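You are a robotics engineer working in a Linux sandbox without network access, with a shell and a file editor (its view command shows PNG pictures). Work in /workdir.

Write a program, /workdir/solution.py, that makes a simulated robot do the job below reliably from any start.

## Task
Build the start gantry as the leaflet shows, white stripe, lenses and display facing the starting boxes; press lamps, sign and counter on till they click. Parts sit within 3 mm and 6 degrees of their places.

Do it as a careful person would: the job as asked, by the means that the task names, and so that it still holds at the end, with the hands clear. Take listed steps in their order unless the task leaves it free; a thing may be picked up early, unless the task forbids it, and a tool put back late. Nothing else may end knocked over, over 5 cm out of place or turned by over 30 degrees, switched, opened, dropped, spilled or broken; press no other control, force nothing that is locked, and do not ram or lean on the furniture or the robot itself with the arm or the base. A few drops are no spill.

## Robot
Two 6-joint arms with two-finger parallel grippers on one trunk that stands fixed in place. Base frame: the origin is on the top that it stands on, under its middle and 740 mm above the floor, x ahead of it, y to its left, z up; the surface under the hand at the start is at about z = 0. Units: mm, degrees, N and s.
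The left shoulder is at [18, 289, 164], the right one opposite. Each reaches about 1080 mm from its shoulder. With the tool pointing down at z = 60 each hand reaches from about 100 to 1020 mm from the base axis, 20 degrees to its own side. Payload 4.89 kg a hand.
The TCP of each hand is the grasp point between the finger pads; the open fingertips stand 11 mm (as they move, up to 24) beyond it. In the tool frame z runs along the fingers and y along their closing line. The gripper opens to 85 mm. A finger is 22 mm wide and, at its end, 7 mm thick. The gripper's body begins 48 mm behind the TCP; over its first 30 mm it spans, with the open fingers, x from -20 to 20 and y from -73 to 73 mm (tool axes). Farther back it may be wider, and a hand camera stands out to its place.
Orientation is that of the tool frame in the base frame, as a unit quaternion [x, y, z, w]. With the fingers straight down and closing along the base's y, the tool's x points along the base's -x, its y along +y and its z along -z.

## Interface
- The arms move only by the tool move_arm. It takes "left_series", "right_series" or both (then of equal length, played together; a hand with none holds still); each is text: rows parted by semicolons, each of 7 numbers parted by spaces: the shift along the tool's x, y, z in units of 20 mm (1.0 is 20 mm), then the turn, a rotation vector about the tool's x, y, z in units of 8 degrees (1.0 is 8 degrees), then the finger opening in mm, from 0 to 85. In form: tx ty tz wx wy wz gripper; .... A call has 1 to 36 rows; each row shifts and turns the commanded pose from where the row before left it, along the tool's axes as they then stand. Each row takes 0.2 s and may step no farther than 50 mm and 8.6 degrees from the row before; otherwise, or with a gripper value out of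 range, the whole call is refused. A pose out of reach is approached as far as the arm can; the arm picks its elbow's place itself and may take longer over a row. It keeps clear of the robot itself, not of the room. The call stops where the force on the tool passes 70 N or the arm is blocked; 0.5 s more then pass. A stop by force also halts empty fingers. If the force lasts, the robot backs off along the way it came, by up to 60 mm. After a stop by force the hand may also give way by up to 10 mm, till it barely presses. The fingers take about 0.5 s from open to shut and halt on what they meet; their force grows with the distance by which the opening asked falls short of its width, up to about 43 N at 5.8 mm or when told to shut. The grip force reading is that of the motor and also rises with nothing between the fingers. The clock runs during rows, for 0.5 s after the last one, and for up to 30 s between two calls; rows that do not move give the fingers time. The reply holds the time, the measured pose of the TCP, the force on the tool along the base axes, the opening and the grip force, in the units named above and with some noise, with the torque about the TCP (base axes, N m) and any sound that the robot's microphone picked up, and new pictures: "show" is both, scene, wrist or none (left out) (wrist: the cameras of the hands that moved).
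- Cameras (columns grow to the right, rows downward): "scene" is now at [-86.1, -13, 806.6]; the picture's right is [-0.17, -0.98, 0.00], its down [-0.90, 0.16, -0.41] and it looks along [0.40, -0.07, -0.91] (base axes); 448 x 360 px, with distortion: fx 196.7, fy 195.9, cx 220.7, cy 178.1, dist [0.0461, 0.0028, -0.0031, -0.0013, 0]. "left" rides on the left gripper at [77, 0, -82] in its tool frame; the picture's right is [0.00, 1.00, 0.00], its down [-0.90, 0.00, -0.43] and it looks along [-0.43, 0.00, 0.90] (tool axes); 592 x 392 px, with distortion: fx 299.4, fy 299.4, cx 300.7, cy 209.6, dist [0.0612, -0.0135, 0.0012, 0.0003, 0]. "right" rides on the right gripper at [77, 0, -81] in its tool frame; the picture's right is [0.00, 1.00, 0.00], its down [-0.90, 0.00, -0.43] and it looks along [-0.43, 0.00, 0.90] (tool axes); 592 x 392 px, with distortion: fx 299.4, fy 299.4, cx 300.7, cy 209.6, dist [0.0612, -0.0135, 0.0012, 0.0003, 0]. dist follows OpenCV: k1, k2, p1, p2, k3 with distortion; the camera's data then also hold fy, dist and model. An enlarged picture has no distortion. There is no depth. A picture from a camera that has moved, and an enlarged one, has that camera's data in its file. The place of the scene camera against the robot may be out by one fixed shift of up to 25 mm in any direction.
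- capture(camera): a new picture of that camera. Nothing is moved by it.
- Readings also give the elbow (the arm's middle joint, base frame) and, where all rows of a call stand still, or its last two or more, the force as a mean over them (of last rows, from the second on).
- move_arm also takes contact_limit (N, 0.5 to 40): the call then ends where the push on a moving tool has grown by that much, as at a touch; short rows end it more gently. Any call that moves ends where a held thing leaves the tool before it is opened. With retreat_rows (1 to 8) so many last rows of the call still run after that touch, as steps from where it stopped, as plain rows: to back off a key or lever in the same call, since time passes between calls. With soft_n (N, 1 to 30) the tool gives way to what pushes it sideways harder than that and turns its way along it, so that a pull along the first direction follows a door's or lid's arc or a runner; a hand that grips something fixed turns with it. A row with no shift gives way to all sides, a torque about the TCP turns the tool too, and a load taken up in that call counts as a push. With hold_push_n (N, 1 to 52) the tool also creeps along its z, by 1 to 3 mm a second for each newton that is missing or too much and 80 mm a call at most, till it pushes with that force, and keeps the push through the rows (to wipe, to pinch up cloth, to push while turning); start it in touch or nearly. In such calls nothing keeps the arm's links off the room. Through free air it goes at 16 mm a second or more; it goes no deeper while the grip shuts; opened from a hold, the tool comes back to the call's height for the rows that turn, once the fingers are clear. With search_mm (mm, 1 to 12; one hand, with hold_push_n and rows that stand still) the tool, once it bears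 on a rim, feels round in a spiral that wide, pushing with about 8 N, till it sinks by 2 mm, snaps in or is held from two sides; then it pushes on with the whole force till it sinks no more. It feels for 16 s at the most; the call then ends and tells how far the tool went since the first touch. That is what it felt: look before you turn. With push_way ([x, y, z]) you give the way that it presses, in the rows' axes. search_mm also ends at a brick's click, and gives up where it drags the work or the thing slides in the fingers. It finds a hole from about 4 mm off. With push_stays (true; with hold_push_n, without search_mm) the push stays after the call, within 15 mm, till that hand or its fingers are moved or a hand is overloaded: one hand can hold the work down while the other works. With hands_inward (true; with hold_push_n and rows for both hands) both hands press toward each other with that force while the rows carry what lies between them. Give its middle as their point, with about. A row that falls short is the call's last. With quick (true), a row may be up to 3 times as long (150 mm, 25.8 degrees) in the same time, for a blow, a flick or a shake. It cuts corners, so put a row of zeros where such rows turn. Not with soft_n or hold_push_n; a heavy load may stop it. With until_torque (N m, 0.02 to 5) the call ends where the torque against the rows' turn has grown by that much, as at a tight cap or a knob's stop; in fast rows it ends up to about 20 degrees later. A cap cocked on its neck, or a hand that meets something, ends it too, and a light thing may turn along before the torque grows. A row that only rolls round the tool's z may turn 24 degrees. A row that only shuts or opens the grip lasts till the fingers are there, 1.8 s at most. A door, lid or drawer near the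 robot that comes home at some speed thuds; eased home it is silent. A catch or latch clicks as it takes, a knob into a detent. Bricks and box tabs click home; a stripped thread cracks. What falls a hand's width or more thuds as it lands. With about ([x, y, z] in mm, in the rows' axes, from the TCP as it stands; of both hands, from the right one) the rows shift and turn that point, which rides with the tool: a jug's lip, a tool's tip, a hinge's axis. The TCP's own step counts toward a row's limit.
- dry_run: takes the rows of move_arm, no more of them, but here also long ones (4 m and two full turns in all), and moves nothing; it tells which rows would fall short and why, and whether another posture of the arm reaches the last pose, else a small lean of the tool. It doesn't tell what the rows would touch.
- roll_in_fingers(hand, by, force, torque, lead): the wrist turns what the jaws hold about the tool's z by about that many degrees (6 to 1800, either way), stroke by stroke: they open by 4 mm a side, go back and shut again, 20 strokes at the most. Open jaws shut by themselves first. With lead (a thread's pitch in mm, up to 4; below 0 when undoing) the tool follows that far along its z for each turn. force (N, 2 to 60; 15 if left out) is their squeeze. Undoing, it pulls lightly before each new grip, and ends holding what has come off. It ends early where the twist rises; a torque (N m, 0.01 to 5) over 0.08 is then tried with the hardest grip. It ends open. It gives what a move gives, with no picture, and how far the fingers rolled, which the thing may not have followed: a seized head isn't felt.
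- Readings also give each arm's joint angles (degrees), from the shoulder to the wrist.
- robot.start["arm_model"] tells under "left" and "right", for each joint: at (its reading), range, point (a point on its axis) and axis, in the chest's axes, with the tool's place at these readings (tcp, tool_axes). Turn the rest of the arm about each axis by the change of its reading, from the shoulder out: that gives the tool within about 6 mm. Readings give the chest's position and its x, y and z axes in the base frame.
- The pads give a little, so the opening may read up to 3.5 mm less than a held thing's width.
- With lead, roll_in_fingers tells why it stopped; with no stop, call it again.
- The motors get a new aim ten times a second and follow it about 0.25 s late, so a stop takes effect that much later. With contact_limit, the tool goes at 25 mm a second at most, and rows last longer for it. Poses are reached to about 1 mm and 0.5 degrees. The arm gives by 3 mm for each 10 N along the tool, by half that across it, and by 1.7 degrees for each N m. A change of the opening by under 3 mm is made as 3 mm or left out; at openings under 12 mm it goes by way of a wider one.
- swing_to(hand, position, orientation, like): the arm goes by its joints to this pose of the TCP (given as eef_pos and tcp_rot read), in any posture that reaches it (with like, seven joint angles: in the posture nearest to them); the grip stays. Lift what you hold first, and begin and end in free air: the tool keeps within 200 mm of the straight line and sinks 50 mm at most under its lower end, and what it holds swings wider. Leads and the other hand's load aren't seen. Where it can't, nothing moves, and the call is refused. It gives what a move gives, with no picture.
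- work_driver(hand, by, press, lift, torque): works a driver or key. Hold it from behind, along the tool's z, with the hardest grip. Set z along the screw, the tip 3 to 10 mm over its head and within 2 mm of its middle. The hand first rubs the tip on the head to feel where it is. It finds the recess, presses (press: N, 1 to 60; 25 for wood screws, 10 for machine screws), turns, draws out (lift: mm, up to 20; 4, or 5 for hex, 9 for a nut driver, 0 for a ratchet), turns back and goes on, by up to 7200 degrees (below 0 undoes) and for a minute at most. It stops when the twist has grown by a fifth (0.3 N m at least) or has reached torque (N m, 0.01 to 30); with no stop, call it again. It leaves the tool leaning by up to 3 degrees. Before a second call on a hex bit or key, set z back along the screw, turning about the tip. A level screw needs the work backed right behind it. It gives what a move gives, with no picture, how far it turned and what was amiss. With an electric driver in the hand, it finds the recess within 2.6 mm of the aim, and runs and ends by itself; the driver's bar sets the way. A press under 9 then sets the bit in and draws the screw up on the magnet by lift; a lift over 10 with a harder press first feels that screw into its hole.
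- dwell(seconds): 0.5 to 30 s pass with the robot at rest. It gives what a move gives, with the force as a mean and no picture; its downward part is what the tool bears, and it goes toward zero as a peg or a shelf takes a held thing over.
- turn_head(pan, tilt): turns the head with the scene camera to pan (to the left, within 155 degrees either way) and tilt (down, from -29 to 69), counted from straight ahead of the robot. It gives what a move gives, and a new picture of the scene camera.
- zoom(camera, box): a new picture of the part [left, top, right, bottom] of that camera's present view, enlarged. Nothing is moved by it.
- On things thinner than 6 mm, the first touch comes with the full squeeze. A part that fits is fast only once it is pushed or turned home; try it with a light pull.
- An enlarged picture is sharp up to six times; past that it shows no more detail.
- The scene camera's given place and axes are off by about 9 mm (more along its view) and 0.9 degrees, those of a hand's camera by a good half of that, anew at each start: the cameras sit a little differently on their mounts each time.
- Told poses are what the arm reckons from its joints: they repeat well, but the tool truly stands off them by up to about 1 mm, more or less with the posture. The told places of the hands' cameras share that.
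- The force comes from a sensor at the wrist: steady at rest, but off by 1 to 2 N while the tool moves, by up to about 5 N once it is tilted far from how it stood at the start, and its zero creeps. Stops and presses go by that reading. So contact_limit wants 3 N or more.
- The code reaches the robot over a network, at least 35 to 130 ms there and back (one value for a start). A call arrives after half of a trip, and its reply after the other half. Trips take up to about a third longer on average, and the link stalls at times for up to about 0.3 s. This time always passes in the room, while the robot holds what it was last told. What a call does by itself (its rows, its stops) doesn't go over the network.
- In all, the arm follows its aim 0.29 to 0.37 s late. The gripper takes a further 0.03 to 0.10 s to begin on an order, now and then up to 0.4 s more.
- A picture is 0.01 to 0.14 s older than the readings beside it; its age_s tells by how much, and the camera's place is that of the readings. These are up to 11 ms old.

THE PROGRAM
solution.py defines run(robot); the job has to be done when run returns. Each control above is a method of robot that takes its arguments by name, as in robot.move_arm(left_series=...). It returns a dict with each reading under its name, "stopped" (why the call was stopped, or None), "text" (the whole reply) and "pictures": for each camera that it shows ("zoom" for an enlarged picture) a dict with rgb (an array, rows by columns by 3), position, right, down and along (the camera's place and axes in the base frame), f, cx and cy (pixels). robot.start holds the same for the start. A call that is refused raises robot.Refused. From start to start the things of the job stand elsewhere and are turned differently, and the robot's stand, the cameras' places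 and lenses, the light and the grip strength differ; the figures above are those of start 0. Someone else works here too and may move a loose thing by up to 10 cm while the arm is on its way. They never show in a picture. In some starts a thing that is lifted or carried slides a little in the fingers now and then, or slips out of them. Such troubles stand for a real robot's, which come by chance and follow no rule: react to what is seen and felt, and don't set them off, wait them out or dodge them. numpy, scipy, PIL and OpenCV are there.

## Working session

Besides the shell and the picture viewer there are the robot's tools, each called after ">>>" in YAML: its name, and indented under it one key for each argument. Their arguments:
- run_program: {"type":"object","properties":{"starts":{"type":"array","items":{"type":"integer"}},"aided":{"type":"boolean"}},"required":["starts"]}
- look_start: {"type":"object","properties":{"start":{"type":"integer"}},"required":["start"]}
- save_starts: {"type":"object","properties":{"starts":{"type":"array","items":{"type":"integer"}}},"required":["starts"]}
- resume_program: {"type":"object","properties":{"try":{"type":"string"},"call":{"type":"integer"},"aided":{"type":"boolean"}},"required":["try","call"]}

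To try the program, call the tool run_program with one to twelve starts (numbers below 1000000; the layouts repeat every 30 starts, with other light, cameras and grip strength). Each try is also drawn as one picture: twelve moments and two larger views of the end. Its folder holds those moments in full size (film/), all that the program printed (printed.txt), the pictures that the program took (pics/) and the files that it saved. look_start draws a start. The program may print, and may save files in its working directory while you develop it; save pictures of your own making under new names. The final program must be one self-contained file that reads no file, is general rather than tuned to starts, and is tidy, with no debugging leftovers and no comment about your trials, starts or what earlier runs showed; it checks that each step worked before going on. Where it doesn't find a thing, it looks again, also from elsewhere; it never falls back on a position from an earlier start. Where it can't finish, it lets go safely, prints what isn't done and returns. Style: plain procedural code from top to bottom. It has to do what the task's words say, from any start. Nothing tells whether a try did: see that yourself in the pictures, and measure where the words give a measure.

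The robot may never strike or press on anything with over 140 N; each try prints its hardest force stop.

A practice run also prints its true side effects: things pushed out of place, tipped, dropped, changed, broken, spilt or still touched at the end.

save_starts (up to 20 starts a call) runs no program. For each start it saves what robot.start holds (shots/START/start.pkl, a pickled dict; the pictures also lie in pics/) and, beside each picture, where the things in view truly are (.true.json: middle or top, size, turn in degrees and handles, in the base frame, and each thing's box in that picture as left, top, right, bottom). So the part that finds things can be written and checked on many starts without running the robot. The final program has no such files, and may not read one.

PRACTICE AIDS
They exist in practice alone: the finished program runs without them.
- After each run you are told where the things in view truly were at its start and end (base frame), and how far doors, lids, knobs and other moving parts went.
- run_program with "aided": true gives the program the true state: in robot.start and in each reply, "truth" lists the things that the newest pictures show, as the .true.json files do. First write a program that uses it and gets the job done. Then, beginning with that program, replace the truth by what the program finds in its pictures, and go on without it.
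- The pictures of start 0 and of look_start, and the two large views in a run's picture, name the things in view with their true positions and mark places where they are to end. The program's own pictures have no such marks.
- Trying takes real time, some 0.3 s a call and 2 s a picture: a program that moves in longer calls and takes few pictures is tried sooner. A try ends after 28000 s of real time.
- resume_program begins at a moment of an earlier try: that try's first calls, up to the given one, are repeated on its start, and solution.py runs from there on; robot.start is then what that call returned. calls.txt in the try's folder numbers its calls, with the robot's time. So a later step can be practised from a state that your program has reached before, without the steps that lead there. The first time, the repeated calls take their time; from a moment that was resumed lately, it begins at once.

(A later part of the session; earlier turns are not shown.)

```bash
cd /workdir; wc -l src/*; cat src/60_see.py
```

```text
   139 src/10_geom.py
     9 src/11_dbg.py
   114 src/20_kit.py
   108 src/30_edges.py
    95 src/40_arm.py
   252 src/50_move.py
   191 src/60_see.py
   451 src/65_find.py
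   261 src/70_plan.py
   512 src/80_work.py
     4 src/90_run.py
  2136 total


# ---------------------------------------------------------------- taking pictures, calibration

def camera_frame(shot):
    return frame(shot["position"], Rotation.from_matrix(np.array([shot["right"], shot["down"], shot["along"]]).T).as_matrix())


def look(job, hand, points=None, margin=0.0):
    """Picture of a hand's camera: the whole view, or enlarged round these points. None if they are out of view."""
    tool = tool_frame(job["reading"], hand)
    if points is None:
        shot = job["robot"].capture(camera=hand)["pictures"][hand]
        matrix = np.array([[shot["f"], 0, shot["cx"] - 0.5], [0, shot.get("fy", shot["f"]), shot["cy"] - 0.5], [0, 0, 1]])
        even = np.array([[shot["f"], 0, shot["cx"] - 0.5], [0, shot["f"], shot["cy"] - 0.5], [0, 0, 1]])
        maps = cv2.initUndistortRectifyMap(matrix, np.array(shot.get("dist", np.zeros(5))), None, even,
                                           shot["rgb"].shape[1::-1], cv2.CV_32FC1)
        rgb = cv2.remap(shot["rgb"], *maps, cv2.INTER_LINEAR, borderMode=cv2.BORDER_REPLICATE)
    else:
        whole = job["robot"].start["pictures"][hand]
        size = np.array(whole["rgb"].shape[1::-1])
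        wide = {"pose": tool @ job["mount"][hand] @ job["error"][hand], "f": whole["f"],
                "centre": np.array([whole["cx"], whole["cy"]])}
        pixels, depth = project(wide, np.array(points, float))
        pixels = np.clip(pixels, 0, size)
        if depth.min() < 10 or np.ptp(pixels, axis=0).min() < 2:
            return None
        share = np.clip(((np.ptp(pixels, axis=0) + 2 * margin * whole["f"] / depth.mean()) / size).max(), 1 / 6, 0.98)
        corner = np.clip((pixels.min(0) + pixels.max(0) - share * size) / 2, 0, size * (1 - share))
        box = [int(v) for v in (*corner, *(corner + share * size))]
        shot = job["robot"].zoom(camera=hand, box=box)["pictures"]["zoom"]
        rgb = shot["rgb"]
    told = camera_frame(shot)
    view = {"rgb": rgb, "f": shot["f"], "centre": np.array([shot["cx"], shot["cy"]]) - 0.5, "told": told,
            "pose": told @ job["error"][hand], "tool": told @ inverse(job["mount"][hand]), "camera": hand,
            "read": tool, "gains": job["gains"][hand]}
    view["hand"] = [(fingers(round(job["reading"][hand + "_grip_width"])), view["tool"])]
    view["blind"] = behind_arms(job, view)
    add_gradients(view)
    return view


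def behind_arms(job, view):
    """Mask of the pixels in which an arm stands in the way."""
    mask = np.zeros(view["rgb"].shape[:2], np.uint8)
    for hand in SIDE:
        tool = job["aim"][hand]
        links = arm_pose(hand, tool[None])[2][2:7]
        if hand != view["camera"]:
            a, b, radius = hand_capsule(tool)
            links += [(a[None], b[None], radius)]
        centres, radii = link_balls(links)
        for centre, radius in zip(centres[0], radii):
            toward = unit(centre - view["pose"][:3, 3])
            across = unit(np.cross(toward, [0.1, 0.2, 1]))
            pixels, depth = project(view, centre + disc(2.1 * radius) @ [across, np.cross(toward, across)])
            if depth.min() > 20:
                fill(mask, pixels, 1)
    return mask > 0


def on_plane(view, image, T, xs, ys):
    """An image of a view laid onto the xy plane of T; rows go with xs, columns with ys."""
    to_camera = inverse(view["pose"]) @ T
    lens = np.array([[view["f"], 0, view["centre"][0]], [0, view["f"], view["centre"][1]], [0, 0, 1]])
    grid = np.array([[0, xs[1] - xs[0], xs[0]], [ys[1] - ys[0], 0, ys[0]], [0, 0, 1]])
    return cv2.warpPerspective(image, lens @ to_camera[:3, [0, 1, 3]] @ grid, (len(ys), len(xs)),
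                               flags=cv2.INTER_LINEAR | cv2.WARP_INVERSE_MAP)


def fit(views, model, T, spread, reaches, others=(), pivot=None):
    """Refine the frame of a model by its edges in views.

    spread is how far the frame may be off, in mm and degrees along the axes of pivot (by default the base's,
    about the model's middle). Gives the frame, the share of edges found, and the last matches.
    """
    if pivot is None:
        pivot = frame(carry(T, (model["low"] + model["high"]) / 2))
    rest, spread, x, matches = inverse(pivot) @ T, np.array(spread, float), np.zeros(6), []

    def misses(x):
        moved = pivot @ nudge(x) @ rest
        return np.concatenate([edge_misses(m, moved) for m in matches])

    for reach in reaches:
        moved = pivot @ nudge(x) @ rest
        matches = [m for m in (match_edges(v, model, moved, reach, others) for v in views) if m]
        if not matches:
            return T, 0.0, []
        weight = np.concatenate([m["weight"] * min(1, m["scale"] / 4) for m in matches])
        miss = misses(x)
        slope = np.array([misses(x + 0.01 * e) - miss for e in np.eye(6)]).T / 0.01
        step = np.zeros(6)
        for _ in range(6):
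            w = weight ** 2 / (1 + ((miss + slope @ step) / (0.35 * reach)) ** 2) ** 2
            step = -np.linalg.solve((slope.T * w) @ slope + np.diag(spread ** -2), (slope.T * w) @ miss + x / spread ** 2)
        x = x + step
    moved = pivot @ nudge(x) @ rest
    for m in matches:
        m["hit"] = (m["weight"] > 0) & (np.abs(edge_misses(m, moved)) < max(0.5, 0.7 * reaches[-1], 1.2 / m["scale"]))
    return moved, float(np.concatenate([m["hit"] for m in matches]).mean()), matches


@functools.cache
def plate_print():
    """The middle of the plate from above, 1.5 mm to a pixel, with its mean taken off."""
    image = np.full((4 * 127, 4 * 61), 60, np.uint8)
    for outline, shade in [(oblong(172, 21.4, 0, 27.8), 25)] + [(p["corners"][:, :2], 220) for p in PLATE["patches"]]:
        cv2.fillConvexPoly(image, np.round((outline / 1.5 + [63, 30]) * 4 + 1.5).astype(np.int32)[:, ::-1], shade)
    image = cv2.GaussianBlur(cv2.resize(image, (61, 127), interpolation=cv2.INTER_AREA).astype(np.float32), (0, 0), 1.0)
    return (image - image.mean()) / np.linalg.norm(image - image.mean())


def spot_plate(view, near=None):
    """How well the print of the start plate matches in a view, and the plate's rough frame."""
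    grey = cv2.GaussianBlur(cv2.cvtColor(view["rgb"], cv2.COLOR_RGB2GRAY).astype(np.float32), (0, 0), 0.7)
    eye, pattern, best = view["pose"][:3, 3], plate_print(), (-1, None)
    if near is None:
        steps, tries = np.arange(-450, 450, 1.5), [frame([*eye[:2], PLATE_TOP], turn("z", a)) for a in range(0, 360, 3)]
    else:
        steps, tries = np.arange(-150, 150, 1.5), [near @ frame([0, 0, z], turn("z", a))
                                                   for a in (-2, 0, 2) for z in (-12, -6, 0, 6, 12)]
    for T in tries:
        flat = on_plane(view, grey, T, steps, steps)
        mean, square = (cv2.blur(a, (61, 127))[63:-63, 30:-30] for a in (flat, flat * flat))
        likeness = cv2.matchTemplate(flat, pattern, cv2.TM_CCORR) / np.sqrt(pattern.size * (square - mean ** 2 + 100))
        i, j = np.unravel_index(likeness.argmax(), likeness.shape)
        if likeness[i, j] > best[0]:
            best = (likeness[i, j], T @ frame([steps[i + 63], steps[j + 30], 0]))
    return best


def find_plate(job):
    """Look for the start plate from high up, from several places if need be. Gives its frame, or None."""
    park(job, "left")
    for x, y, yaw in ((330, -230, 0), (380, 50, 20), (400, -480, -10), (300, -230, 60)):
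        if not travel(job, "right", facing([x, y, 0], 480, yaw, 0)):
            continue
        likeness, rough = spot_plate(look(job, "right"))
        view = look(job, "right", carry(rough, PLATE["corners"]), 15) if likeness > 0.3 else None
        if view:
            T, found, _ = fit([view], PLATE, spot_plate(view, rough)[1], [9, 9, 9, 1, 1, 3], (3, 2, 1.2, 1))
            if found > 0.5:
                return frame([*T[:2, 3], PLATE_TOP], turn("z", np.degrees(np.arctan2(T[1, 0], T[0, 0]))))
    return None


def calibrate(job, hand):
    """Find how a hand's camera sits on its mount, and its colour cast, from several views of the plate."""
    s, matches, first = SIDE[hand], [], not job["calibrated"]
    wanted = [(470, 20, 5), (290, 110, 10), (300, 60, 35), (280, 0, -15), (290, -70, 10), (330, -30, -25), (380, 130, -20)]
    for distance, yaw, slope in wanted:
        if len(matches) == 6:
            break
        if not any(travel(job, hand, facing(job["plate"][:3, 3], distance + more, s * yaw, slope)) for more in (0, 50, 100)):
            continue
        view = look(job, hand, carry(job["plate"], np.c_[oblong(270, 100), np.zeros(4)]), 10)
        _, found, match = fit([view], PLATE, spot_plate(view, job["plate"])[1], [9, 9, 9, 1, 1, 3], (3, 2, 1.2, 0.8),
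                              [(part["kind"], part["pose"]) for part in standing(job)])
        if found > 0.5:
            matches += match
    if len(matches) < (4 if first else 2):
        raise RuntimeError(f"the {hand} camera could not be calibrated")

    def plate_at(x):
        return frame(job["plate"][:3, 3] + x[6:9], turn("z", x[9]) @ job["plate"][:3, :3])

    def misses(x):
        out = [edge_misses(m, plate_at(x), {**m["view"], "pose": m["view"]["told"] @ nudge(x[:6])})
               * m["hit"] * np.sqrt(30 / m["hit"].sum()) for m in matches]
        return np.concatenate(out + [x / ([8] * 3 + [1] * 3 + ([30, 30, 0.3, 10] if first else [1.5, 1.5, 0.3, 0.3]))])

    x = least_squares(misses, np.zeros(10)).x
    job["error"][hand] = nudge(x[:6])
    if first:
        job["plate"] = plate_at(x)
    mounts = [inverse(job["mount"][hand]) @ inverse(m["view"]["read"]) @ m["view"]["told"] for m in matches]
    job["mount"][hand] = job["mount"][hand] @ nudge(np.median([[*T[:3, 3], *rotation_vector(T[:3, :3])] for T in mounts], 0))
    squares = carry(job["plate"], [p["corners"].mean(0) for p in PLATE["patches"][:36]])
    whites = [sample(m["view"]["rgb"], project({**m["view"], "pose": m["view"]["told"] @ nudge(x[:6])}, squares)[0][None])[0]
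              for m in matches]
    white = np.median(np.vstack(whites), 0)
    job["gains"][hand] = white.mean() / white
    job["calibrated"].append(hand)


def use_hand(job, hand):
    """Make way for a hand, and calibrate its camera before its first use."""
    park(job, OTHER[hand])
    if hand not in job["calibrated"]:
        calibrate(job, hand)
```

```bash
cd /workdir; cat src/50_move.py; cat src/40_arm.py
```

```text
# ---------------------------------------------------------------- free space and moves

CELL, UNSEEN = 6.0, 150.0
LEFT_BOUND = 555.0  # the table stands in a corner, with a wall close to the left shoulder
GRID = np.arange(-200, 1000, CELL), np.arange(-1100, 1100, CELL)


def placed(solids, T):
    """Solids moved to T, as far as a check for room needs them."""
    out = []
    for s in solids:
        normals = s["normals"] @ T[:3, :3].T
        out.append({"corners": carry(T, s["corners"]), "normals": normals, "offsets": s["offsets"] + normals @ T[:3, 3]})
    return out


def standing(job, without=None):
    """The parts whose place on the table or in the gantry is known."""
    return [part for part in job["parts"] if part["pose"] is not None and not part["hand"] and part is not without]


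def loose(job):
    return [part for part in standing(job) if not part["seated"]]


def obstacles(job, without=None):
    """Convex solids round the mast and all that is known of the kit."""
    solids = MAST + ([] if job["plate"] is None else placed(PLATE["solids"], job["plate"]))
    return solids + [s for part in standing(job, without) for s in placed(part["kind"]["bulk"], part["pose"])]


def cells(points):
    """Indices into the grid over the table."""
    return tuple(np.clip(np.round((points[..., k] - steps[0]) / CELL).astype(int), 0, len(steps) - 1)
                 for k, steps in enumerate(GRID))


def gaps(points, s):
    return (points @ s["normals"].T - s["offsets"]).max(-1)


def room_left(job, hand, tools, opening, solids, load=None):
    """Least room (mm) that the arm has to spare over these tool frames; below 0 it would come too near."""
    tools = np.array(tools).reshape(-1, 4, 4)
    _, leeway, links = arm_pose(hand, tools)
    if leeway.min() < 0:
        return leeway.min()
    skin = hand_skin(round(opening))
    pad = np.clip(2 - 0.07 * (skin[:, 2] + 10), 2, 8)
    if load is not None:
        skin, pad = np.vstack([skin, load]), np.r_[pad, np.zeros(len(load))]
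    points = skin @ tools[:, :3, :3].transpose(0, 2, 1) + tools[:, None, :3, 3]
    centres, radii = link_balls(links[5:])
    room = min((points[..., 2] - job["near"][cells(points)] - pad).min() + 1.1,
               (centres[..., 2] - radii - job["round"][cells(centres)]).min() - 5)
    if room >= 0:
        room = min([room] + [capsule_gap(points, *link).min() - margin
                             for link, margin in zip(links[:4] + links[5:6], (28, 22, 28, 34, 22))])
    if room < 0:
        return room
    centres, radii = link_balls(links[2:])
    points, pad = np.concatenate([points, centres], 1), np.r_[pad, radii + 8]
    room = min(room, LEFT_BOUND - (points[..., 1] + pad).max())
    other = OTHER[hand]
    for a, b, radius in arm_pose(other, job["aim"][other][None])[2] + [hand_capsule(job["aim"][other])]:
        if capsule_gap(np.concatenate([centres, tools[:, None, :3, 3]], 1), a, b, radius).min() < 200:
            room = min(room, (capsule_gap(points, a, b, radius) - pad).min() - 28)
    points, pad = points.reshape(-1, 3), np.tile(pad, len(tools))
    low, high = (points - pad[:, None]).min(0) - 30, (points + pad[:, None]).max(0) + 30
    for s in solids:
        least, most = s["corners"].min(0), s["corners"].max(0)
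        if room >= 0 and (least < high).all() and (most > low).all():
            near = np.flatnonzero(points[:, 2] - pad < most[2] + 30)
            room = min(room, (gaps(points[near], s) - pad[near]).min(initial=30))
    return min(room, 30)


def hand_capsule(tool):
    return carry(tool, [15, 0, -120]), carry(tool, [0, 0, -45]), 85


def line(start, end, step):
    """Frames from start (left out) to end, at most step mm and 7 degrees apart."""
    spin = rotation_vector(start[:3, :3].T @ end[:3, :3])
    count = int(max(np.linalg.norm(end[:3, 3] - start[:3, 3]) / step, np.linalg.norm(spin) / 7)) + 1
    return [frame(start[:3, 3] + k / count * (end[:3, 3] - start[:3, 3]),
                  start[:3, :3] @ nudge([0, 0, 0, *spin * k / count])[:3, :3]) for k in range(1, count + 1)]


def sweep(hand, start, end):
    """Frames from start to end with all joints turning evenly, which keeps the wrist within its range."""
    a, b = arm_pose(hand, np.array([start, end]))[0]
    count = int(np.abs(b - a).max() / 7) + 1
    while True:
        frames = [start] + [tool_at(hand, a + (b - a) * k / count) for k in range(1, count)] + [end]
        if count > 150 or all(len(line(p, q, 42)) == 1 for p, q in itertools.pairwise(frames)):
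            return frames[1:]
        count += 1 + count // 8


def route(job, hand, start, end, opening, solids, load=None, least=0):
    """Frames of a clear way up from start, across at the least height or over it, and down to end; or None.

    Where straight up or down will not do, the way slants out from the arm's foot, or toward the table's middle.
    On the way across there is room for the load to slide out of the fingers a little.
    """
    def vias(T):
        outward = unit(T[:2, 3] - [60, -420 * SIDE[hand]])
        return [T, shifted(T, [*120 * outward, 0]), shifted(T, [max(400 - T[0, 3], -120), 0, 0])]

    lowest = max(least, min(start[2, 3], end[2, 3]))
    slid = None if load is None else np.vstack([load, load + [0, 0, 18]])
    for first, last in sorted(itertools.product(range(3), repeat=2), key=max):
        for height in [lowest] + [h for h in (100, 140, 190, 240, 300, 370) if h > lowest]:
            a, b = (shifted(T, [0, 0, max(0, height - T[2, 3])]) for T in (vias(start)[first], vias(end)[last]))
            spare = min(8, room_left(job, hand, [a, b], opening, solids, slid) - 1)
            if spare < 0:
                continue
            across = sweep(hand, a, b)
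            if room_left(job, hand, across, opening, solids, slid) < spare:
                continue
            up, down = line(start, a, 30), line(b, end, 30)
            if room_left(job, hand, up[1:] + [a, b] + down, opening, solids, load) >= 0:
                return up + [a] + across + [b] + down
    return None


def tool_frame(reading, hand):
    return frame(reading[hand + "_eef_pos"], Rotation.from_quat(reading[hand + "_tcp_rot"]).as_matrix())


def rows_text(start, frames, opening):
    rows = []
    for a, b in itertools.pairwise([start] + list(frames)):
        step = inverse(a) @ b
        rows.append(" ".join(f"{v:.4f}" for v in [*step[:3, 3] / 20, *rotation_vector(step[:3, :3]) / 8, opening]))
    return "; ".join(rows)


def follow(job, hand, frames, opening=None, **options):
    """Play frames as rows, and keep track of the commanded pose. True if all of them were played out."""
    if opening is not None:
        job["opening"][hand] = opening
    for first in range(0, len(frames), 36):
        piece = frames[first:first + 36]
        rows = rows_text(job["aim"][hand], piece, job["opening"][hand])
        reading = job["reading"] = job["robot"].move_arm(**{hand + "_series": rows}, **options)
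        job["heard"] += reading["text"]
        tool = tool_frame(reading, hand)
        miss = inverse(piece[-1]) @ tool
        off, askew = np.linalg.norm(miss[:3, 3]), rotation_vector(miss[:3, :3])
        if reading["stopped"] or "out of reach" in reading["text"] and (off > 1.5 or np.linalg.norm(askew) > 1):
            job["aim"][hand] = tool
            if "contact_limit" not in options and "hold_push_n" not in options: DBG("STOP", hand, round(off, 1), tool[:3, 3].round(), reading["stopped"], [t[:150] for t in reading["text"].split("\n") if "out of reach" in t])
            return False
        if np.linalg.norm(reading[hand + "_ft_force"]) > 1.5 * off > 1.5:
            job["aim"][hand] = piece[-1]
        else:
            if off > 2.5: DBG("RESYNC", round(off, 1), reading[hand + "_ft_force"])
            job["aim"][hand] = tool if off > 1.5 else piece[-1] @ nudge(0.3 * np.r_[miss[:3, 3], askew])
    return True


def glide(job, hand, end, step=20, opening=None, **options):
    """Straight move."""
    return follow(job, hand, line(job["aim"][hand], end, step), opening, **options)


def set_fingers(job, hand, opening):
    follow(job, hand, [job["aim"][hand]], opening)
    return job["reading"][hand + "_grip_width"]


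def held_by(job, hand):
    return next((part for part in job["parts"] if part["hand"] == hand), None)


def fingers_met(job, hand):
    return job["reading"][hand + "_grip_width"] < 1


def back_off(job, hand, opening, solids, load):
    """Move a hand that is hemmed in a little way to where it has more room, upward if that will do."""
    start = job["aim"][hand]
    now = room_left(job, hand, [start], opening, solids, load)
    if now >= 2:
        return False
    ends = [shifted(start, [0, 0, 25]) @ frame([0, 0, -20])]
    ends += [shifted(start, 35 * unit(np.array([x, y, z]))) for z in (1, 0, -1) for x in (0, -1, 1) for y in (0, -1, 1)]
    rooms = [min(6, room_left(job, hand, [T], opening, solids, load),
                 room_left(job, hand, line(start, T, 10), opening, solids, load) - now + 8) for T in ends]
    if max(rooms) <= now:
        return False
    DBG("BACK OFF", hand, start[:3, 3].round(), round(now, 1), (ends[np.argmax(rooms)] - start)[:3, 3].round(), round(max(rooms), 1))
    glide(job, hand, ends[np.argmax(rooms)], 8, contact_limit=12)
    return True


def way_to(job, hand, end, *needs):
    """Frames of a route from where the hand is: straight, or else by way of its rest. None if there is none."""
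    hub = rest_frames(hand)[1]
    frames = route(job, hand, job["aim"][hand], end, *needs)
    if frames is None:
        first = route(job, hand, job["aim"][hand], hub, *needs)
        second = first and route(job, hand, hub, end, *needs)
        frames = second and first + second
        if frames: DBG("HUB", hand, job["aim"][hand][:3, 3].round(), end[:3, 3].round())
    return frames


def travel(job, hand, end, opening=None):
    """Go to a tool frame by a clear way, with what the hand holds. True if it got there."""
    part, solids = held_by(job, hand), obstacles(job)
    load = None if part is None else carry(part["in_hand"], part["kind"]["skin"])
    width = part["width"] if part else job["opening"][hand] if opening is None else opening
    if room_left(job, hand, [end], width, solids, load) < 0:
        return False
    for least in (0, 200, 280):
        frames = way_to(job, hand, end, width, solids, load, least)
        if frames is None and back_off(job, hand, width, solids, load):
            frames = way_to(job, hand, end, width, solids, load, least)
        if frames is None or part and fingers_met(job, hand):
            return False
        if follow(job, hand, frames + [end], None if part else width):
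            return True
    return False


def downward(place, yaw=0.0, tilt=0.0):
    """Tool frame with the fingers down, its camera looking toward yaw, leaning that way by tilt."""
    return frame(place, turn("z", yaw) @ turn("y", -tilt) @ DOWN)


def facing(target, distance, yaw, slope):
    """Tool frame whose camera looks at target toward yaw, slope degrees off the vertical."""
    tool = downward([0, 0, 0], yaw, slope - 25.5)
    return shifted(tool, np.array(target) - carry(tool @ LENS, [0, 0, distance]))


def rest_frames(hand):
    if hand == "left":
        return [downward([390, 380, 500]), downward([440, 340, 400])]
    return [downward([330, -720, 360], -50), downward([420, -520, 380], -20)]


def park(job, hand):
    """Move an arm aside, out of the other one's way."""
    frames = rest_frames(hand)
    return (any(np.linalg.norm(job["aim"][hand][:3, 3] - T[:3, 3]) < 10 for T in frames)
            or any(travel(job, hand, T) for T in frames))


# ---------------------------------------------------------------- the robot's own shape

DOWN = np.diag([-1.0, 1.0, -1.0])
SIDE = {"right": 1, "left": -1}
OTHER = {"right": "left", "left": "right"}
LENS = frame([77, 0, -82], np.array([[0, 1, 0], [-0.902, 0, -0.431], [-0.431, 0, 0.902]]).T)
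MAST = [solid(disc(102)[::2], 0, 45, "pale"), solid(oblong(180, 54, -21), 45, 103, "dark"),
        solid(oblong(36, 36), 103, 850, "dark", top=oblong(60, 60, -140))]
MAST_SHAPE = shape(MAST[:2])


def fingertip(opening):
    """How far the fingertips stand beyond the TCP at this opening."""
    return np.sqrt(57.2 ** 2 - (opening / 2 - 5.3) ** 2) - 32.7


@functools.cache
def fingers(opening):
    """Shape of the two fingers with their links, in the tool frame."""
    tip, half, solids = fingertip(opening), opening / 2, []
    wide = max(half + 31, 67)
    for s in (-1, 1):
        solids += [solid(oblong(22, 7, 0, s * (half + 3.5)), tip - 38, tip, "dark"),
                   solid(oblong(17, 6, 0, s * (half + 10)), tip - 38, tip - 6, "dark"),
                   solid(oblong(38, wide - 8, 0, s * (wide + 8) / 2), tip - 96, tip - 38, "dark",
                         top=oblong(32, 30, 0, s * (half + 15)))]
    return shape(solids)


@functools.cache
def hand_skin(opening):
    """Points spread over the whole hand and its camera, in the tool frame."""
    body = [solid(oblong(40, 84), -105, -48, "dark"), solid(disc(78)[::2], -200, -104, "dark"),
            solid(oblong(26, 36, -41), -122, -83, "dark"), solid(oblong(66, 28, 68), -122, -86, "dark")]
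    return skin_points(body + fingers(opening)["solids"], 16)


def arm_pose(hand, tools):
    """Joint angles, leeway (degrees) and links (capsules) of an arm with its elbow up, for tool frames."""
    s, z, up = SIDE[hand], tools[:, :3, 2], np.array([0, 0, 1.0])
    foot = np.array([60, -420 * s, 0.0]) + 0 * z
    wrist = tools[:, :3, 3] - 242 * z
    out = wrist - foot
    radius = np.sqrt(np.maximum(out[:, 0] ** 2 + out[:, 1] ** 2 - 134 ** 2, 1))
    heading = np.arctan2(out[:, 1], out[:, 0]) - np.arctan2(s * 134, radius)
    ahead = np.c_[np.cos(heading), np.sin(heading), 0 * heading]
    left = np.c_[-np.sin(heading), np.cos(heading), 0 * heading]
    link = unit(np.cross(z, left))
    x, h = radius - 100 * (link * ahead).sum(1), wrist[:, 2] - 100 * link[:, 2] - 164
    bend = np.arccos(np.clip((x * x + h * h - 425 ** 2 - 392 ** 2) / (2 * 425 * 392), -1, 1))
    lean = np.arctan2(x, h) - np.arctan2(392 * np.sin(bend), 425 + 392 * np.cos(bend))
    roll = np.arctan2((tools[:, :3, 1] * link).sum(1), (tools[:, :3, 1] * np.cross(link, z)).sum(1))
    joints = np.degrees(np.c_[heading, lean, bend, lean + bend + np.arctan2(link[:, 2], (link * ahead).sum(1)),
                              np.arccos(np.clip((z * left).sum(1), -1, 1)), roll])
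    leeway = np.minimum(joints - [-150, -75, 14, -55, 18, -171], [150, 105, 157.5, 260, 162, 171] - joints).min(1)
    leeway = np.minimum(leeway, (radius - 90) / 3)
    side, shoulder = s * left, foot + 164 * up
    elbow = shoulder + 425 * (np.sin(lean)[:, None] * ahead + np.cos(lean)[:, None] * up)
    second = wrist - 100 * link
    first = second - 127 * side
    links = [(foot + 10 * up, foot + 40 * up, 76), (foot + 64 * up, foot + 180 * up, 60),
             (shoulder + 38 * side, shoulder + 150 * side, 60), (shoulder + 138 * side, elbow + 138 * side, 52),
             (elbow + 27 * side, elbow + 147 * side, 57), (elbow + 7 * side, first, 40),
             (first, first + 30 * unit(first - elbow - 7 * side), 42), (first - 20 * side, second - 7 * side, 42),
             (second - 16 * link, wrist + 10 * link, 42), (wrist - 32 * z, wrist + 70 * z, 44)]
    return joints, leeway, links


def tool_at(hand, joints):
    """Tool frame for the joint angles that arm_pose gives."""
    heading, lean, bend, pitch, swing, roll = joints
    s, plane = SIDE[hand], turn("z", heading)
    link = plane @ turn("y", lean + bend - pitch)
    wrist = plane @ (turn("y", lean) @ [0, 0, 425] + turn("y", lean + bend) @ [0, 0, 392] + [0, s * 134, 164])
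    axes = link @ turn("x", 90 - swing) @ DOWN @ turn("z", roll)
    return frame(wrist + [60, -420 * s, 0] + 100 * link[:, 0] + 242 * axes[:, 2], axes)


def capsule_gap(points, a, b, radius):
    """Distances of points (poses, points, 3) from a capsule, which may differ from pose to pose."""
    a, b = np.reshape(a, (-1, 1, 3)), np.reshape(b, (-1, 1, 3))
    share = np.clip(((points - a) * (b - a)).sum(2) / ((b - a) ** 2).sum(2), 0, 1)
    return np.linalg.norm(points - a - share[..., None] * (b - a), axis=2) - radius


def link_balls(links):
    """Centres and radii of balls that fill these links."""
    centres, radii = [], []
    for a, b, radius in links:
        count = int(np.linalg.norm(a[0] - b[0]) / 35) + 2
        centres.append(a[:, None] + np.linspace(0, 1, count)[:, None] * (b - a)[:, None])
        radii += [radius] * count
    return np.concatenate(centres, 1), np.array(radii)
```

```bash
cd /workdir; cat src/80_work.py
```

```text
# ---------------------------------------------------------------- handling parts

GIVE = 0.3  # mm by which the arm gives for each newton


def tell(part, news):
    print(f"The {part['kind']['name']} {news}.")


def tool_now(job, hand):
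    return tool_frame(job["reading"], hand)


def present_grip(part):
    return {"frame": inverse(part["in_hand"]), "width": part["width"]}


def let_go(job, part, gap=12):
    """Open the fingers and draw them back."""
    hand = part["hand"]
    set_fingers(job, hand, part["width"] + gap)
    part["hand"] = None
    glide(job, hand, job["aim"][hand] @ APPROACH)


def still_held(job, part):
    """Check by the fingers' opening that a part is in the hand; if it has dropped out, forget where it is."""
    hand = part["hand"]
    if hand is None:
        return False
    part["pose"] = tool_now(job, hand) @ part["in_hand"]
    if not fingers_met(job, hand):
        return True
    DBG("LOST", part["kind"]["name"], middle_of(part).round(), job["reading"]["text"].split("\n")[-1][:60])
    tell(part, "slipped out of the fingers")
    let_go(job, part)
    forget(part, fallen=True)
    return False


def lift(job, hand, height):
    glide(job, hand, shifted(job["aim"][hand], [0, 0, height]), 8, contact_limit=15)


def lay_down(job, part):
    """Lower a part that hangs in the fingers anyhow onto a free spot, and let go when it touches."""
    hand, height = part["hand"], 2 * part["kind"]["radius"] + 20
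    DBG("LAY DOWN", part["kind"]["name"])
    lift(job, hand, 30)
    spots, clear = free_spots(job, part, None)
    spots.sort(key=lambda spot: -min(clear[cells(np.array(spot))], part["kind"]["radius"] + 45))
    ends = [downward([x, y, min(height, 150)], yaw) for x, y, _ in spots[:30] for yaw in range(0, 360, 45)]
    for end in ends:
        low = frame([*end[:2, 3], 30], end[:3, :3])
        if fingers_met(job, hand) or room_left(job, hand, [low], 85, obstacles(job)) >= 0 and travel(job, hand, end):
            break
    if still_held(job, part):
        glide(job, hand, shifted(job["aim"][hand], [0, 0, 27 - job["aim"][hand][2, 3]]), 4, contact_limit=4)
    if still_held(job, part):
        let_go(job, part, 24)
        forget(part, fallen=True)


def fit_in_hand(view, kind, in_hand, width, fresh):
    """The share of edges found and the frame of a part between the pads, where it may have sunk or turned.

    One view tells little of its distance, so the smallest and likeliest change that fits is believed:
    a fresh grip may be off sideways, and later on the part's weight draws it down.
    """
    tool = view["tool"]
    down = unit(-tool[2, :3] * [1, 0, 1])
    pivot = tool @ frame([0, 0, fingertip(width) - 10], np.column_stack([np.cross([0, 1, 0], down), [0, 1, 0], down]))
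    rest = inverse(pivot) @ tool @ in_hand

    def attempt(slid, sunk, angle, reaches):
        start = pivot @ nudge([slid, 0, sunk, 0, angle, 0]) @ rest
        spread = [0.5 if fresh else 0.2, 1, 0.4 if fresh and not sunk else 1, 1.2, 3 if angle else 1, 1.2]
        T, found, _ = fit([view], kind, start, spread, reaches, pivot=pivot)
        change = inverse(pivot) @ T @ inverse(rest)
        (slid, _, sunk), angle = change[:3, 3], rotation_vector(change[:3, :3])[1]
        doubt = (min(0.02 * slid ** 2, 0.2) + min(0.02 * sunk ** 2, 0.07 + 0.004 * abs(sunk) + 0.06 * (sunk < 0))
                 + min(0.003 * angle ** 2, 0.06 + 0.002 * abs(angle)))
        return found - doubt, found, inverse(tool) @ pivot @ nudge([slid, 0, sunk, 0, angle, 0]) @ rest

    best = attempt(0, 0, 0, (2, 1.6, 1.4))
    for enough, slides, angles in ((0.83, (0,), (0, -8, 8)), (0.75, (0, -4, 4), (0, -9, 9, -18, 18)),
                                   (0.6, (0, -6, 6), (-28, 28, -40, 40, -55, 55))):
        if best[0] < enough:
            starts = itertools.product(slides, (0, 4.5, 9, 14, -4), angles, ((2, 1.6, 1.4), (3.5, 2.2, 1.4)))
            best = max([best] + [attempt(*start) for start in starts], key=lambda guess: guess[0])
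    return best[1:]


def measure_in_hand(job, part, fresh=False):
    """See how a part sits between the fingers. False if that is unclear, or if it has dropped out."""
    if not still_held(job, part):
        return False
    kind, hand = part["kind"], part["hand"]
    corners = np.clip(carry(part["in_hand"], kind["corners"]), [-150, -60, -20], [60, 60, 200])
    view = look(job, hand, carry(tool_now(job, hand), corners), 14)
    found, in_hand = fit_in_hand(view, kind, part["in_hand"], part["width"], fresh)
    if found < 0.6 or np.greater(apart(kind, in_hand, part["in_hand"]), (2, 3)).any(): DBG("  in hand", kind["name"], pic(job), round(found, 2), np.round(apart(kind, in_hand, part["in_hand"]), 1), job["reading"][hand + "_grip_width"])
    part["clear"] = found > 0.5 and abs(job["reading"][hand + "_grip_width"] - part["width"]) < 4.5
    if part["clear"]:
        part["in_hand"] = in_hand
    return still_held(job, part) and part["clear"]


def take(job, plan):
    """Grip a part as planned and lift it. False if it is not in the hand then."""
    hand, part, grip = plan["hand"], plan["part"], plan["grip"]
    kind, before, tool = part["kind"], part["pose"], plan["from"] @ grip["frame"]
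    if not travel(job, hand, tool @ APPROACH, grip["width"] + 16):
        DBG("NO WAY to take", kind["name"])
        part["failed"].append(tool)
        return False
    if not restudy(job, hand, part):
        DBG("GONE", kind["name"], pic(job))
        tell(part, "is not where it was seen")
        part["failed"].append(tool)
        forget(part)
        return False
    T = max(twins(kind, part["pose"]), key=lambda twin: np.trace(twin[:3, :3].T @ plan["from"][:3, :3]))
    distance, angle = apart(kind, before, T)
    DBG("take", kind["name"], hand[0], pic(job), middle_of(part).round(), round(part["guesses"][0][1], 2), round(distance, 1), round(angle, 1), "tilt", round(tilt_of(tool)), "seat" if plan["seat"] else "")
    if distance > 5 or angle > 9:
        return False
    part["failed"].append(tool)
    solids, unturned = obstacles(job, part), shifted(plan["from"], (T @ grip["frame"] - tool)[:3, 3])
    for T in (T, unturned) if angle < 4 else (T,):
        lifted = lift_off(job, hand, grip, T, solids, -2)
        if lifted is not None and grip_room(job, hand, grip, T, solids, 16, 0) >= -2:
            break
    else:
        DBG("NO ROOM")
        return False
    tool = T @ grip["frame"]
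    glide(job, hand, tool @ frame([0, 0, -35]))
    if not glide(job, hand, tool, 9, contact_limit=9) and np.linalg.norm(tool_now(job, hand)[:3, 3] - tool[:3, 3]) > 3:
        DBG("BLOCKED", tool_now(job, hand)[:3, 3] - tool[:3, 3], job["reading"]["text"].split("\n")[-1][:200])
        glide(job, hand, tool @ APPROACH)
        return False
    off = inverse(tool_now(job, hand)) @ tool
    part.update(hand=hand, width=grip["width"], fallen=False,
                in_hand=nudge([off[0, 3], 0, off[2, 3], 0, rotation_vector(off[:3, :3])[1], 0]) @ inverse(grip["frame"]))
    if abs(set_fingers(job, hand, 0) - grip["width"]) > 4:
        DBG("MISSED", kind["name"], job["reading"][hand + "_grip_width"])
        tell(part, "was missed by the fingers")
        let_go(job, part, 16)
        forget(part, fallen=True)
        return False
    follow(job, hand, [shifted(tool, [0, 0, 6])] + line(shifted(tool, [0, 0, 6]), lifted, 10))
    return measure_in_hand(job, part, fresh=True)


def pinch_out(job, part):
    """Fetch a small part into the open with a rough grip, which turns it between the pads. False if there is none."""
    use_hand(job, "right")
    for tool, opening, lifted in itertools.islice(ways_to_pinch(job, part), 0, 40, 4):
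        if travel(job, "right", tool @ APPROACH, opening):
            glide(job, "right", tool, 6, contact_limit=6)
            width = round(set_fingers(job, "right", 0))
            DBG("PINCH", part["kind"]["name"], width, "tilt", round(tilt_of(tool)), (tool_now(job, "right") - tool)[:3, 3].round(1))
            part.update(hand="right", width=width, in_hand=inverse(tool_now(job, "right")) @ part["pose"])
            follow(job, "right", [shifted(tool, [0, 0, 6])] + line(shifted(tool, [0, 0, 6]), lifted, 10))
            if still_held(job, part):
                lay_down(job, part)
            return True
    return False


def shove_out(job, part):
    """Slide a part that no grip gets at into the open. False if there is no way to."""
    use_hand(job, "right")
    for tool, shift in itertools.islice(ways_to_shove(job, part), 5):
        if travel(job, "right", tool @ APPROACH, 0):
            glide(job, "right", tool, 6, contact_limit=14)
            DBG("SHOVE", part["kind"]["name"], shift.round(), "tilt", round(tilt_of(tool)), tool[:3, 3].round(), job["reading"]["right_ft_force"])
            glide(job, "right", shifted(job["aim"]["right"], shift), 6, contact_limit=12)
            DBG("   shoved", (job["aim"]["right"] - tool)[:3, 3].round(1), job["reading"]["right_ft_force"], job["reading"]["stopped"])
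            glide(job, "right", shifted(job["aim"]["right"], [0, 0, 10] - 4 * unit(shift)) @ APPROACH)
            part["pose"] = shifted(part["pose"], shift / 2)
            forget(part, fallen=True)
            return True
    return False


def move_held(job, part, T, height, step, **options):
    """Move a held part straight to a height over T."""
    return glide(job, part["hand"], shifted(T, [0, 0, height]) @ inverse(part["in_hand"]), step, **options)


def bring_over(job, part, T, height):
    """Carry a held part till it hovers over T with room to go on, watching how it sits in the hand."""
    hand = part["hand"]

    def unmoved():
        before = part["in_hand"]
        return measure_in_hand(job, part) and np.less(apart(part["kind"], before, part["in_hand"]), (2.5, 3)).all()

    for _ in range(4):
        if grip_room(job, hand, present_grip(part), T, obstacles(job), 10) < -3:
            DBG("NO ROOM over")
            return False
        arrived = travel(job, hand, shifted(T, [0, 0, height + 25]) @ inverse(part["in_hand"]))
        if unmoved():
            if not arrived:
                DBG("NO WAY over")
                return False
            lowered = move_held(job, part, T, height, 5, contact_limit=6)
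            if unmoved() and lowered:
                return True
            if not lowered: DBG("NO LOWER", job["reading"]["stopped"])
        if not (part["hand"] and part["clear"]):
            return False
        lift(job, hand, 25)
    return False


def set_down(job, part, T):
    """Lower a held part till the table bears it at T, and let go. If something is in the way, it stays held."""
    hand, kind = part["hand"], part["kind"]
    if not bring_over(job, part, T, 20):
        return
    if move_held(job, part, T, 8, 6, contact_limit=6):
        move_held(job, part, T, -3 - kind["radius"] / 7, 2, contact_limit=4)
    if not still_held(job, part):
        return
    DBG("  set down", (part["pose"][:3, 3] - T[:3, 3]).round(1), T[:3, 3].round(), "tilt", round(tilt_of(job["aim"][hand])))
    if part["pose"][2, 3] > T[2, 3] + 5:
        DBG("NO FLOOR")
        move_held(job, part, T, 42, 10)
        return
    let_go(job, part)
    believe(part, [(40, 1, T), (0, 1, T @ frame(axes=turn("z", 180)))] if T[2, 2] > 0.99 else [(0, 1, T)])
    if not restudy(job, hand, part):
        DBG("NOT THERE", pic(job))
        forget(part, fallen=True)


def put_aside(job, part, away):
    """Set a held part down far from a point, in the best rest that the grip allows."""
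    hand, kind = part["hand"], part["kind"]
    DBG("ASIDE", kind["name"])
    spots, clear = free_spots(job, part, away)
    rests = [twin for k in np.argsort(kind["ranks"]) for twin in twins(kind, resting(kind, kind["rests"][k], 0, 0))
             if hold_cost(present_grip(part), twin) < np.inf]
    ends = (T for rest in rests for T in ways_to_set_down(job, hand, part, present_grip(part), rest[:3, :3],
                                                          spots[:60], clear, obstacles(job)))
    for T in itertools.islice(ends, 0, 60, 20):
        if not (part["hand"] and part["clear"]):
            break
        set_down(job, part, T)
    if part["hand"]:
        lay_down(job, part)


def push_home(job, part, seat):
    """Lower a held part onto its pegs. True if it is down, and has clicked if it is one that clicks."""
    hand, kind = part["hand"], part["kind"]
    clicks = any(kind is other for other in PRESSED)

    def left_over():
        return (tool_now(job, hand) @ part["in_hand"])[2, 3] - seat[2, 3]

    def is_home():
        return "snap" in job["heard"] if clicks else left_over() < 2

    def note(what):
        DBG("  ", what, ((tool_now(job, hand) @ part["in_hand"])[:3, 3] - seat[:3, 3]).round(1), job["reading"][hand + "_ft_force"][2], "snap" * ("snap" in job["heard"]))

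    def lower(step):
        glide(job, hand, shifted(job["aim"][hand], [0, 0, -left_over() - 2]), step, contact_limit=14)
        note("lower" if step > 1 else "AGAIN")

    def press(force):
        glide(job, hand, shifted(job["aim"][hand], [0, 0, (tool_now(job, hand) - job["aim"][hand])[2, 3] - GIVE * force]), 1.5)
        if force: note(f"press {force}")

    def feel_for_hole():
        down = job["aim"][hand][:3, :3].T @ [0, 0, -1]
        if follow(job, hand, [job["aim"][hand]] * 8, hold_push_n=12, search_mm=3, push_way=down.round(4).tolist()):
            job["aim"][hand] = shifted(tool_now(job, hand), [0, 0, -GIVE * job["reading"][hand + "_ft_force"][2]])
        note("SEARCH " + str(job["reading"]["stopped"])[30:70])

    job["heard"] = ""
    move_held(job, part, seat, kind["peg"] + 2, 5)
    for force in (25, 40) if clicks else (14, 22):
        lower(3)
        if not is_home() and left_over() > 3.5:
            lower(1)
        if not is_home() and left_over() > 2 and not measure_in_hand(job, part):
            return False
        if not is_home() and left_over() > 3.5:
            feel_for_hole()
        if not is_home() and not fingers_met(job, hand):
            press(force)
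        press(0)
        if is_home() or fingers_met(job, hand):
            break
    if clicks:
        return is_home()
    return measure_in_hand(job, part) and is_home() and apart(kind, part["pose"], seat)[1] < 4


def shows_in_place(job, hand, part):
    """Whether a part shows in its seat from where the hand is."""
    kind, seat = part["kind"], part["pose"]
    view = look(job, hand, carry(seat, kind["corners"]), 10)
    if view is None:
        return False
    T, found, _ = fit([view], kind, seat, [1] * 6, (2.5, 1.5, 1, 0.8), in_sight(job, part))
    distance, angle = apart(kind, T, seat)
    DBG("  seated", pic(job), kind["name"], round(found, 2), round(distance, 1), round(angle, 1))
    return found > 0.55 and distance < 2.6 and angle < 5


def sits_in_place(job, hand, part):
    """Whether a part shows in its seat, from where the hand is or from other sides."""
    return shows_in_place(job, hand, part) or any(look_aslant(job, hand, part, toward) and shows_in_place(job, hand, part)
                                                  for toward in (0, 60, -60, 180, 120, -120))


def seen_seat(job, part, seat):
    """A seat as the camera sees it on the beam or the plate under the hand; None if these are not where they were."""
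    view, kind = look(job, part["hand"]), part["kind"]
    supports = [(BEAM, p["pose"]) for p in job["parts"] if p["kind"] is BEAM and p["seated"]] + [(PLATE, job["plate"])]
    for model, place in supports:
        others = [thing for thing in in_sight(job) if thing[0] is not model] + [(kind, view["tool"] @ part["in_hand"])]
        T, found, _ = fit([view], model, place, [1, 1, 0.5, 0.1, 0.1, 0.3], (2.5, 1.5, 1), others, pivot=frame(seat[:3, 3]))
        seen = T @ inverse(place) @ seat
        DBG("  support", pic(job), round(found, 2), (seen[:3, 3] - seat[:3, 3]).round(1), rotation_vector(seen[:3, :3] @ seat[:3, :3].T).round(1)[2])
        if found > 0.5 and apart(kind, seen, seat)[0] < 3:
            return frame([*seen[:2, 3], seat[2, 3]], seat[:3, :3])
    return None


def follow_plate(job):
    """Look for the plate anew; if it has moved, take what is built on it along. Gives the change."""
    before, now = job["plate"], find_plate(job)
    DBG("PLATE", now is not None and (now - before)[:3, 3].round(1))
    if now is None or np.abs(carry(now, PLATE["corners"]) - carry(before, PLATE["corners"])).max() < 2:
        return np.eye(4)
    job["plate"] = now
    for part in standing(job):
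        if part["seated"]:
            part["pose"] = now @ inverse(before) @ part["pose"]
    return now @ inverse(before)


def look_on_pegs(job, hand, part, seat):
    """Look whether a part that slipped out over its seat has come to rest there."""
    if np.linalg.norm(part["last"][:2] - seat[:2, 3]) < 25:
        part.update(pose=seat, guesses=[(0, 1, shifted(seat, [0, 0, z])) for z in (0, part["kind"]["peg"])])
        study_fallen(job, hand, part)


def put_in_place(job, part, seat):
    """Fit a held part into its seat and let go. False if it is still held then, or has slipped out.

    While the beam is not up, a seat that does not show or does not take the part has the plate looked for anew.
    """
    hand, kind = part["hand"], part["kind"]
    trusted = any(p["kind"] is BEAM and p["seated"] for p in job["parts"])
    for _ in range(3):
        if not bring_over(job, part, seat, kind["peg"] + 10):
            break
        aim = seen_seat(job, part, seat)
        if (aim is not None or trusted) and push_home(job, part, seat if aim is None else aim):
            let_go(job, part, 10)
            part.update(pose=seat, seated=True)
            if not sits_in_place(job, hand, part):
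                DBG("UNSEATED")
                tell(part, "does not show in its place")
                forget(part, fallen=True)
            return True
        if still_held(job, part):
            lift(job, hand, kind["peg"] + 20)
        if still_held(job, part) and not trusted:
            seat, trusted = follow_plate(job) @ seat, True
            use_hand(job, hand)
        if not still_held(job, part):
            break
    return False


def carry_out(job, plan):
    """Make one planned move. Where the part cannot go where it should, it is put aside to be studied anew."""
    hand, part = plan["hand"], plan["part"]
    use_hand(job, hand)
    if take(job, plan):
        if not plan["seat"]:
            set_down(job, part, plan["to"])
        elif not put_in_place(job, part, plan["to"]) and not part["hand"]:
            look_on_pegs(job, hand, part, plan["to"])
    if part["hand"]:
        tell(part, "is put aside for a new grip")
        put_aside(job, part, plan["to"][:3, 3])
        part["fallen"] = True


def bring(job, kind, place=None, insist=True):
    """Bring a loose part of a kind to its place on the plate; with no place, stand it upright. True if that is done.

    With insist, room is made where no grip gets at the part.
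    """
    for _ in range(14):
        seat = None if place is None else job["plate"] @ frame(place)
        search(job, kind)
        parts = [part for part in loose(job) if part["kind"] is kind]
        if not parts:
            break
        if seat is not None:
            parts.sort(key=lambda p: (not p["fallen"], np.linalg.norm(middle_of(p) - seat[:3, 3])))
        part = parts[0]
        if seat is None and rest_of(kind, part["pose"]) == 0:
            return True
        use_hand(job, "right")
        inspect(job, "right", part)
        search(job, None)
        if part["pose"] is None or seat is None and rest_of(kind, part["pose"]) == 0:
            continue
        plan = plan_move(job, part, seat) or insist and plan_to_clear(job, part, seat)
        if plan:
            carry_out(job, plan)
        elif not (insist and (kind["radius"] < 40 and pinch_out(job, part) or shove_out(job, part))):
            DBG("NO PLAN", kind["name"], middle_of(part).round())
            break
        if part["seated"]:
            return True
    return False


# ---------------------------------------------------------------- the job

def new_job(robot):
    job = {"robot": robot, "reading": robot.start, "heard": "", "plate": None, "mat": None, "calibrated": [], "mount": {},
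           "aim": {hand: tool_frame(robot.start, hand) for hand in SIDE}, "opening": dict.fromkeys(SIDE, 85),
           "error": dict.fromkeys(SIDE, np.eye(4)), "gains": dict.fromkeys(SIDE, np.ones(3)),
           "parts": [{"kind": kind, "pose": None, "last": None, "hand": None, "seated": False, "fallen": False,
                      "sought": False, "clear": False, "failed": []} for kind, _ in STEPS]}
    for name in ("heights", "near", "round"):
        job[name] = np.full([len(steps) for steps in GRID], UNSEEN, np.float32)
    for hand in SIDE:
        job["mount"][hand] = inverse(job["aim"][hand]) @ camera_frame(robot.start["pictures"][hand])
    return job


def get_bearings(job):
    """Find the plate, calibrate the camera on it, and look over the table."""
    for hand in SIDE:
        glide(job, hand, shifted(job["aim"][hand], [0, 0, max(0, 370 - job["aim"][hand][2, 3])]), 40)
    job["plate"] = find_plate(job)
    if job["plate"] is None:
        raise RuntimeError("the start plate was not found")
    use_hand(job, "right")
    survey(job)


def steps_left(job):
    seats = [part["pose"][:3, 3] for part in job["parts"] if part["seated"]]
    return [(kind, place) for kind, place in STEPS
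            if all(np.linalg.norm(carry(job["plate"], place) - seat) > 5 for seat in seats)]


def check_gantry(job):
    """Look at the gantry from its front, and forget the place of each part that does not show there."""
    use_hand(job, "right")
    front = heading_of(job["plate"][:3, 1]) + np.array([0, 20, -20])
    overlook(job, "right", carry(job["plate"], [0, 0, 80]), 320, (35, 25, 15, 0), front)
    for part in [part for part in standing(job) if part["seated"] and not shows_in_place(job, "right", part)]:
        if not sits_in_place(job, "right", part):
            DBG("UNSEATED at the end", part["kind"]["name"])
            tell(part, "no longer shows in its place")
            forget(part, fallen=True)


def build(job):
    """Take the leaflet's open steps in their order; the small parts are stood up before the gantry is in the way."""
    if job["mat"] is None:
        get_bearings(job)
    for kind, place in steps_left(job):
        if kind is TOWER or kind is BEAM:
            for small in PRESSED:
                bring(job, small, insist=kind is BEAM)
        if not bring(job, kind, place):
            raise RuntimeError(f"a {kind['name']} could not be put in its place")
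    check_gantry(job)


def stand_clear(job):
    """Lay down what a hand still holds, and move both arms aside."""
    for hand in SIDE:
        if held_by(job, hand):
            lay_down(job, held_by(job, hand))
        park(job, hand)


def work(job):
    for _ in range(3):
        try:
            build(job)
        except Exception as trouble:
            DBG("FAILED", __import__("traceback").format_exc()[-500:])
            print("Trouble:", trouble)
        stand_clear(job)
        if not steps_left(job):
            print("The start gantry is built.")
            return
    print("Not in place:", ", ".join(kind["name"] for kind, _ in steps_left(job)))
```

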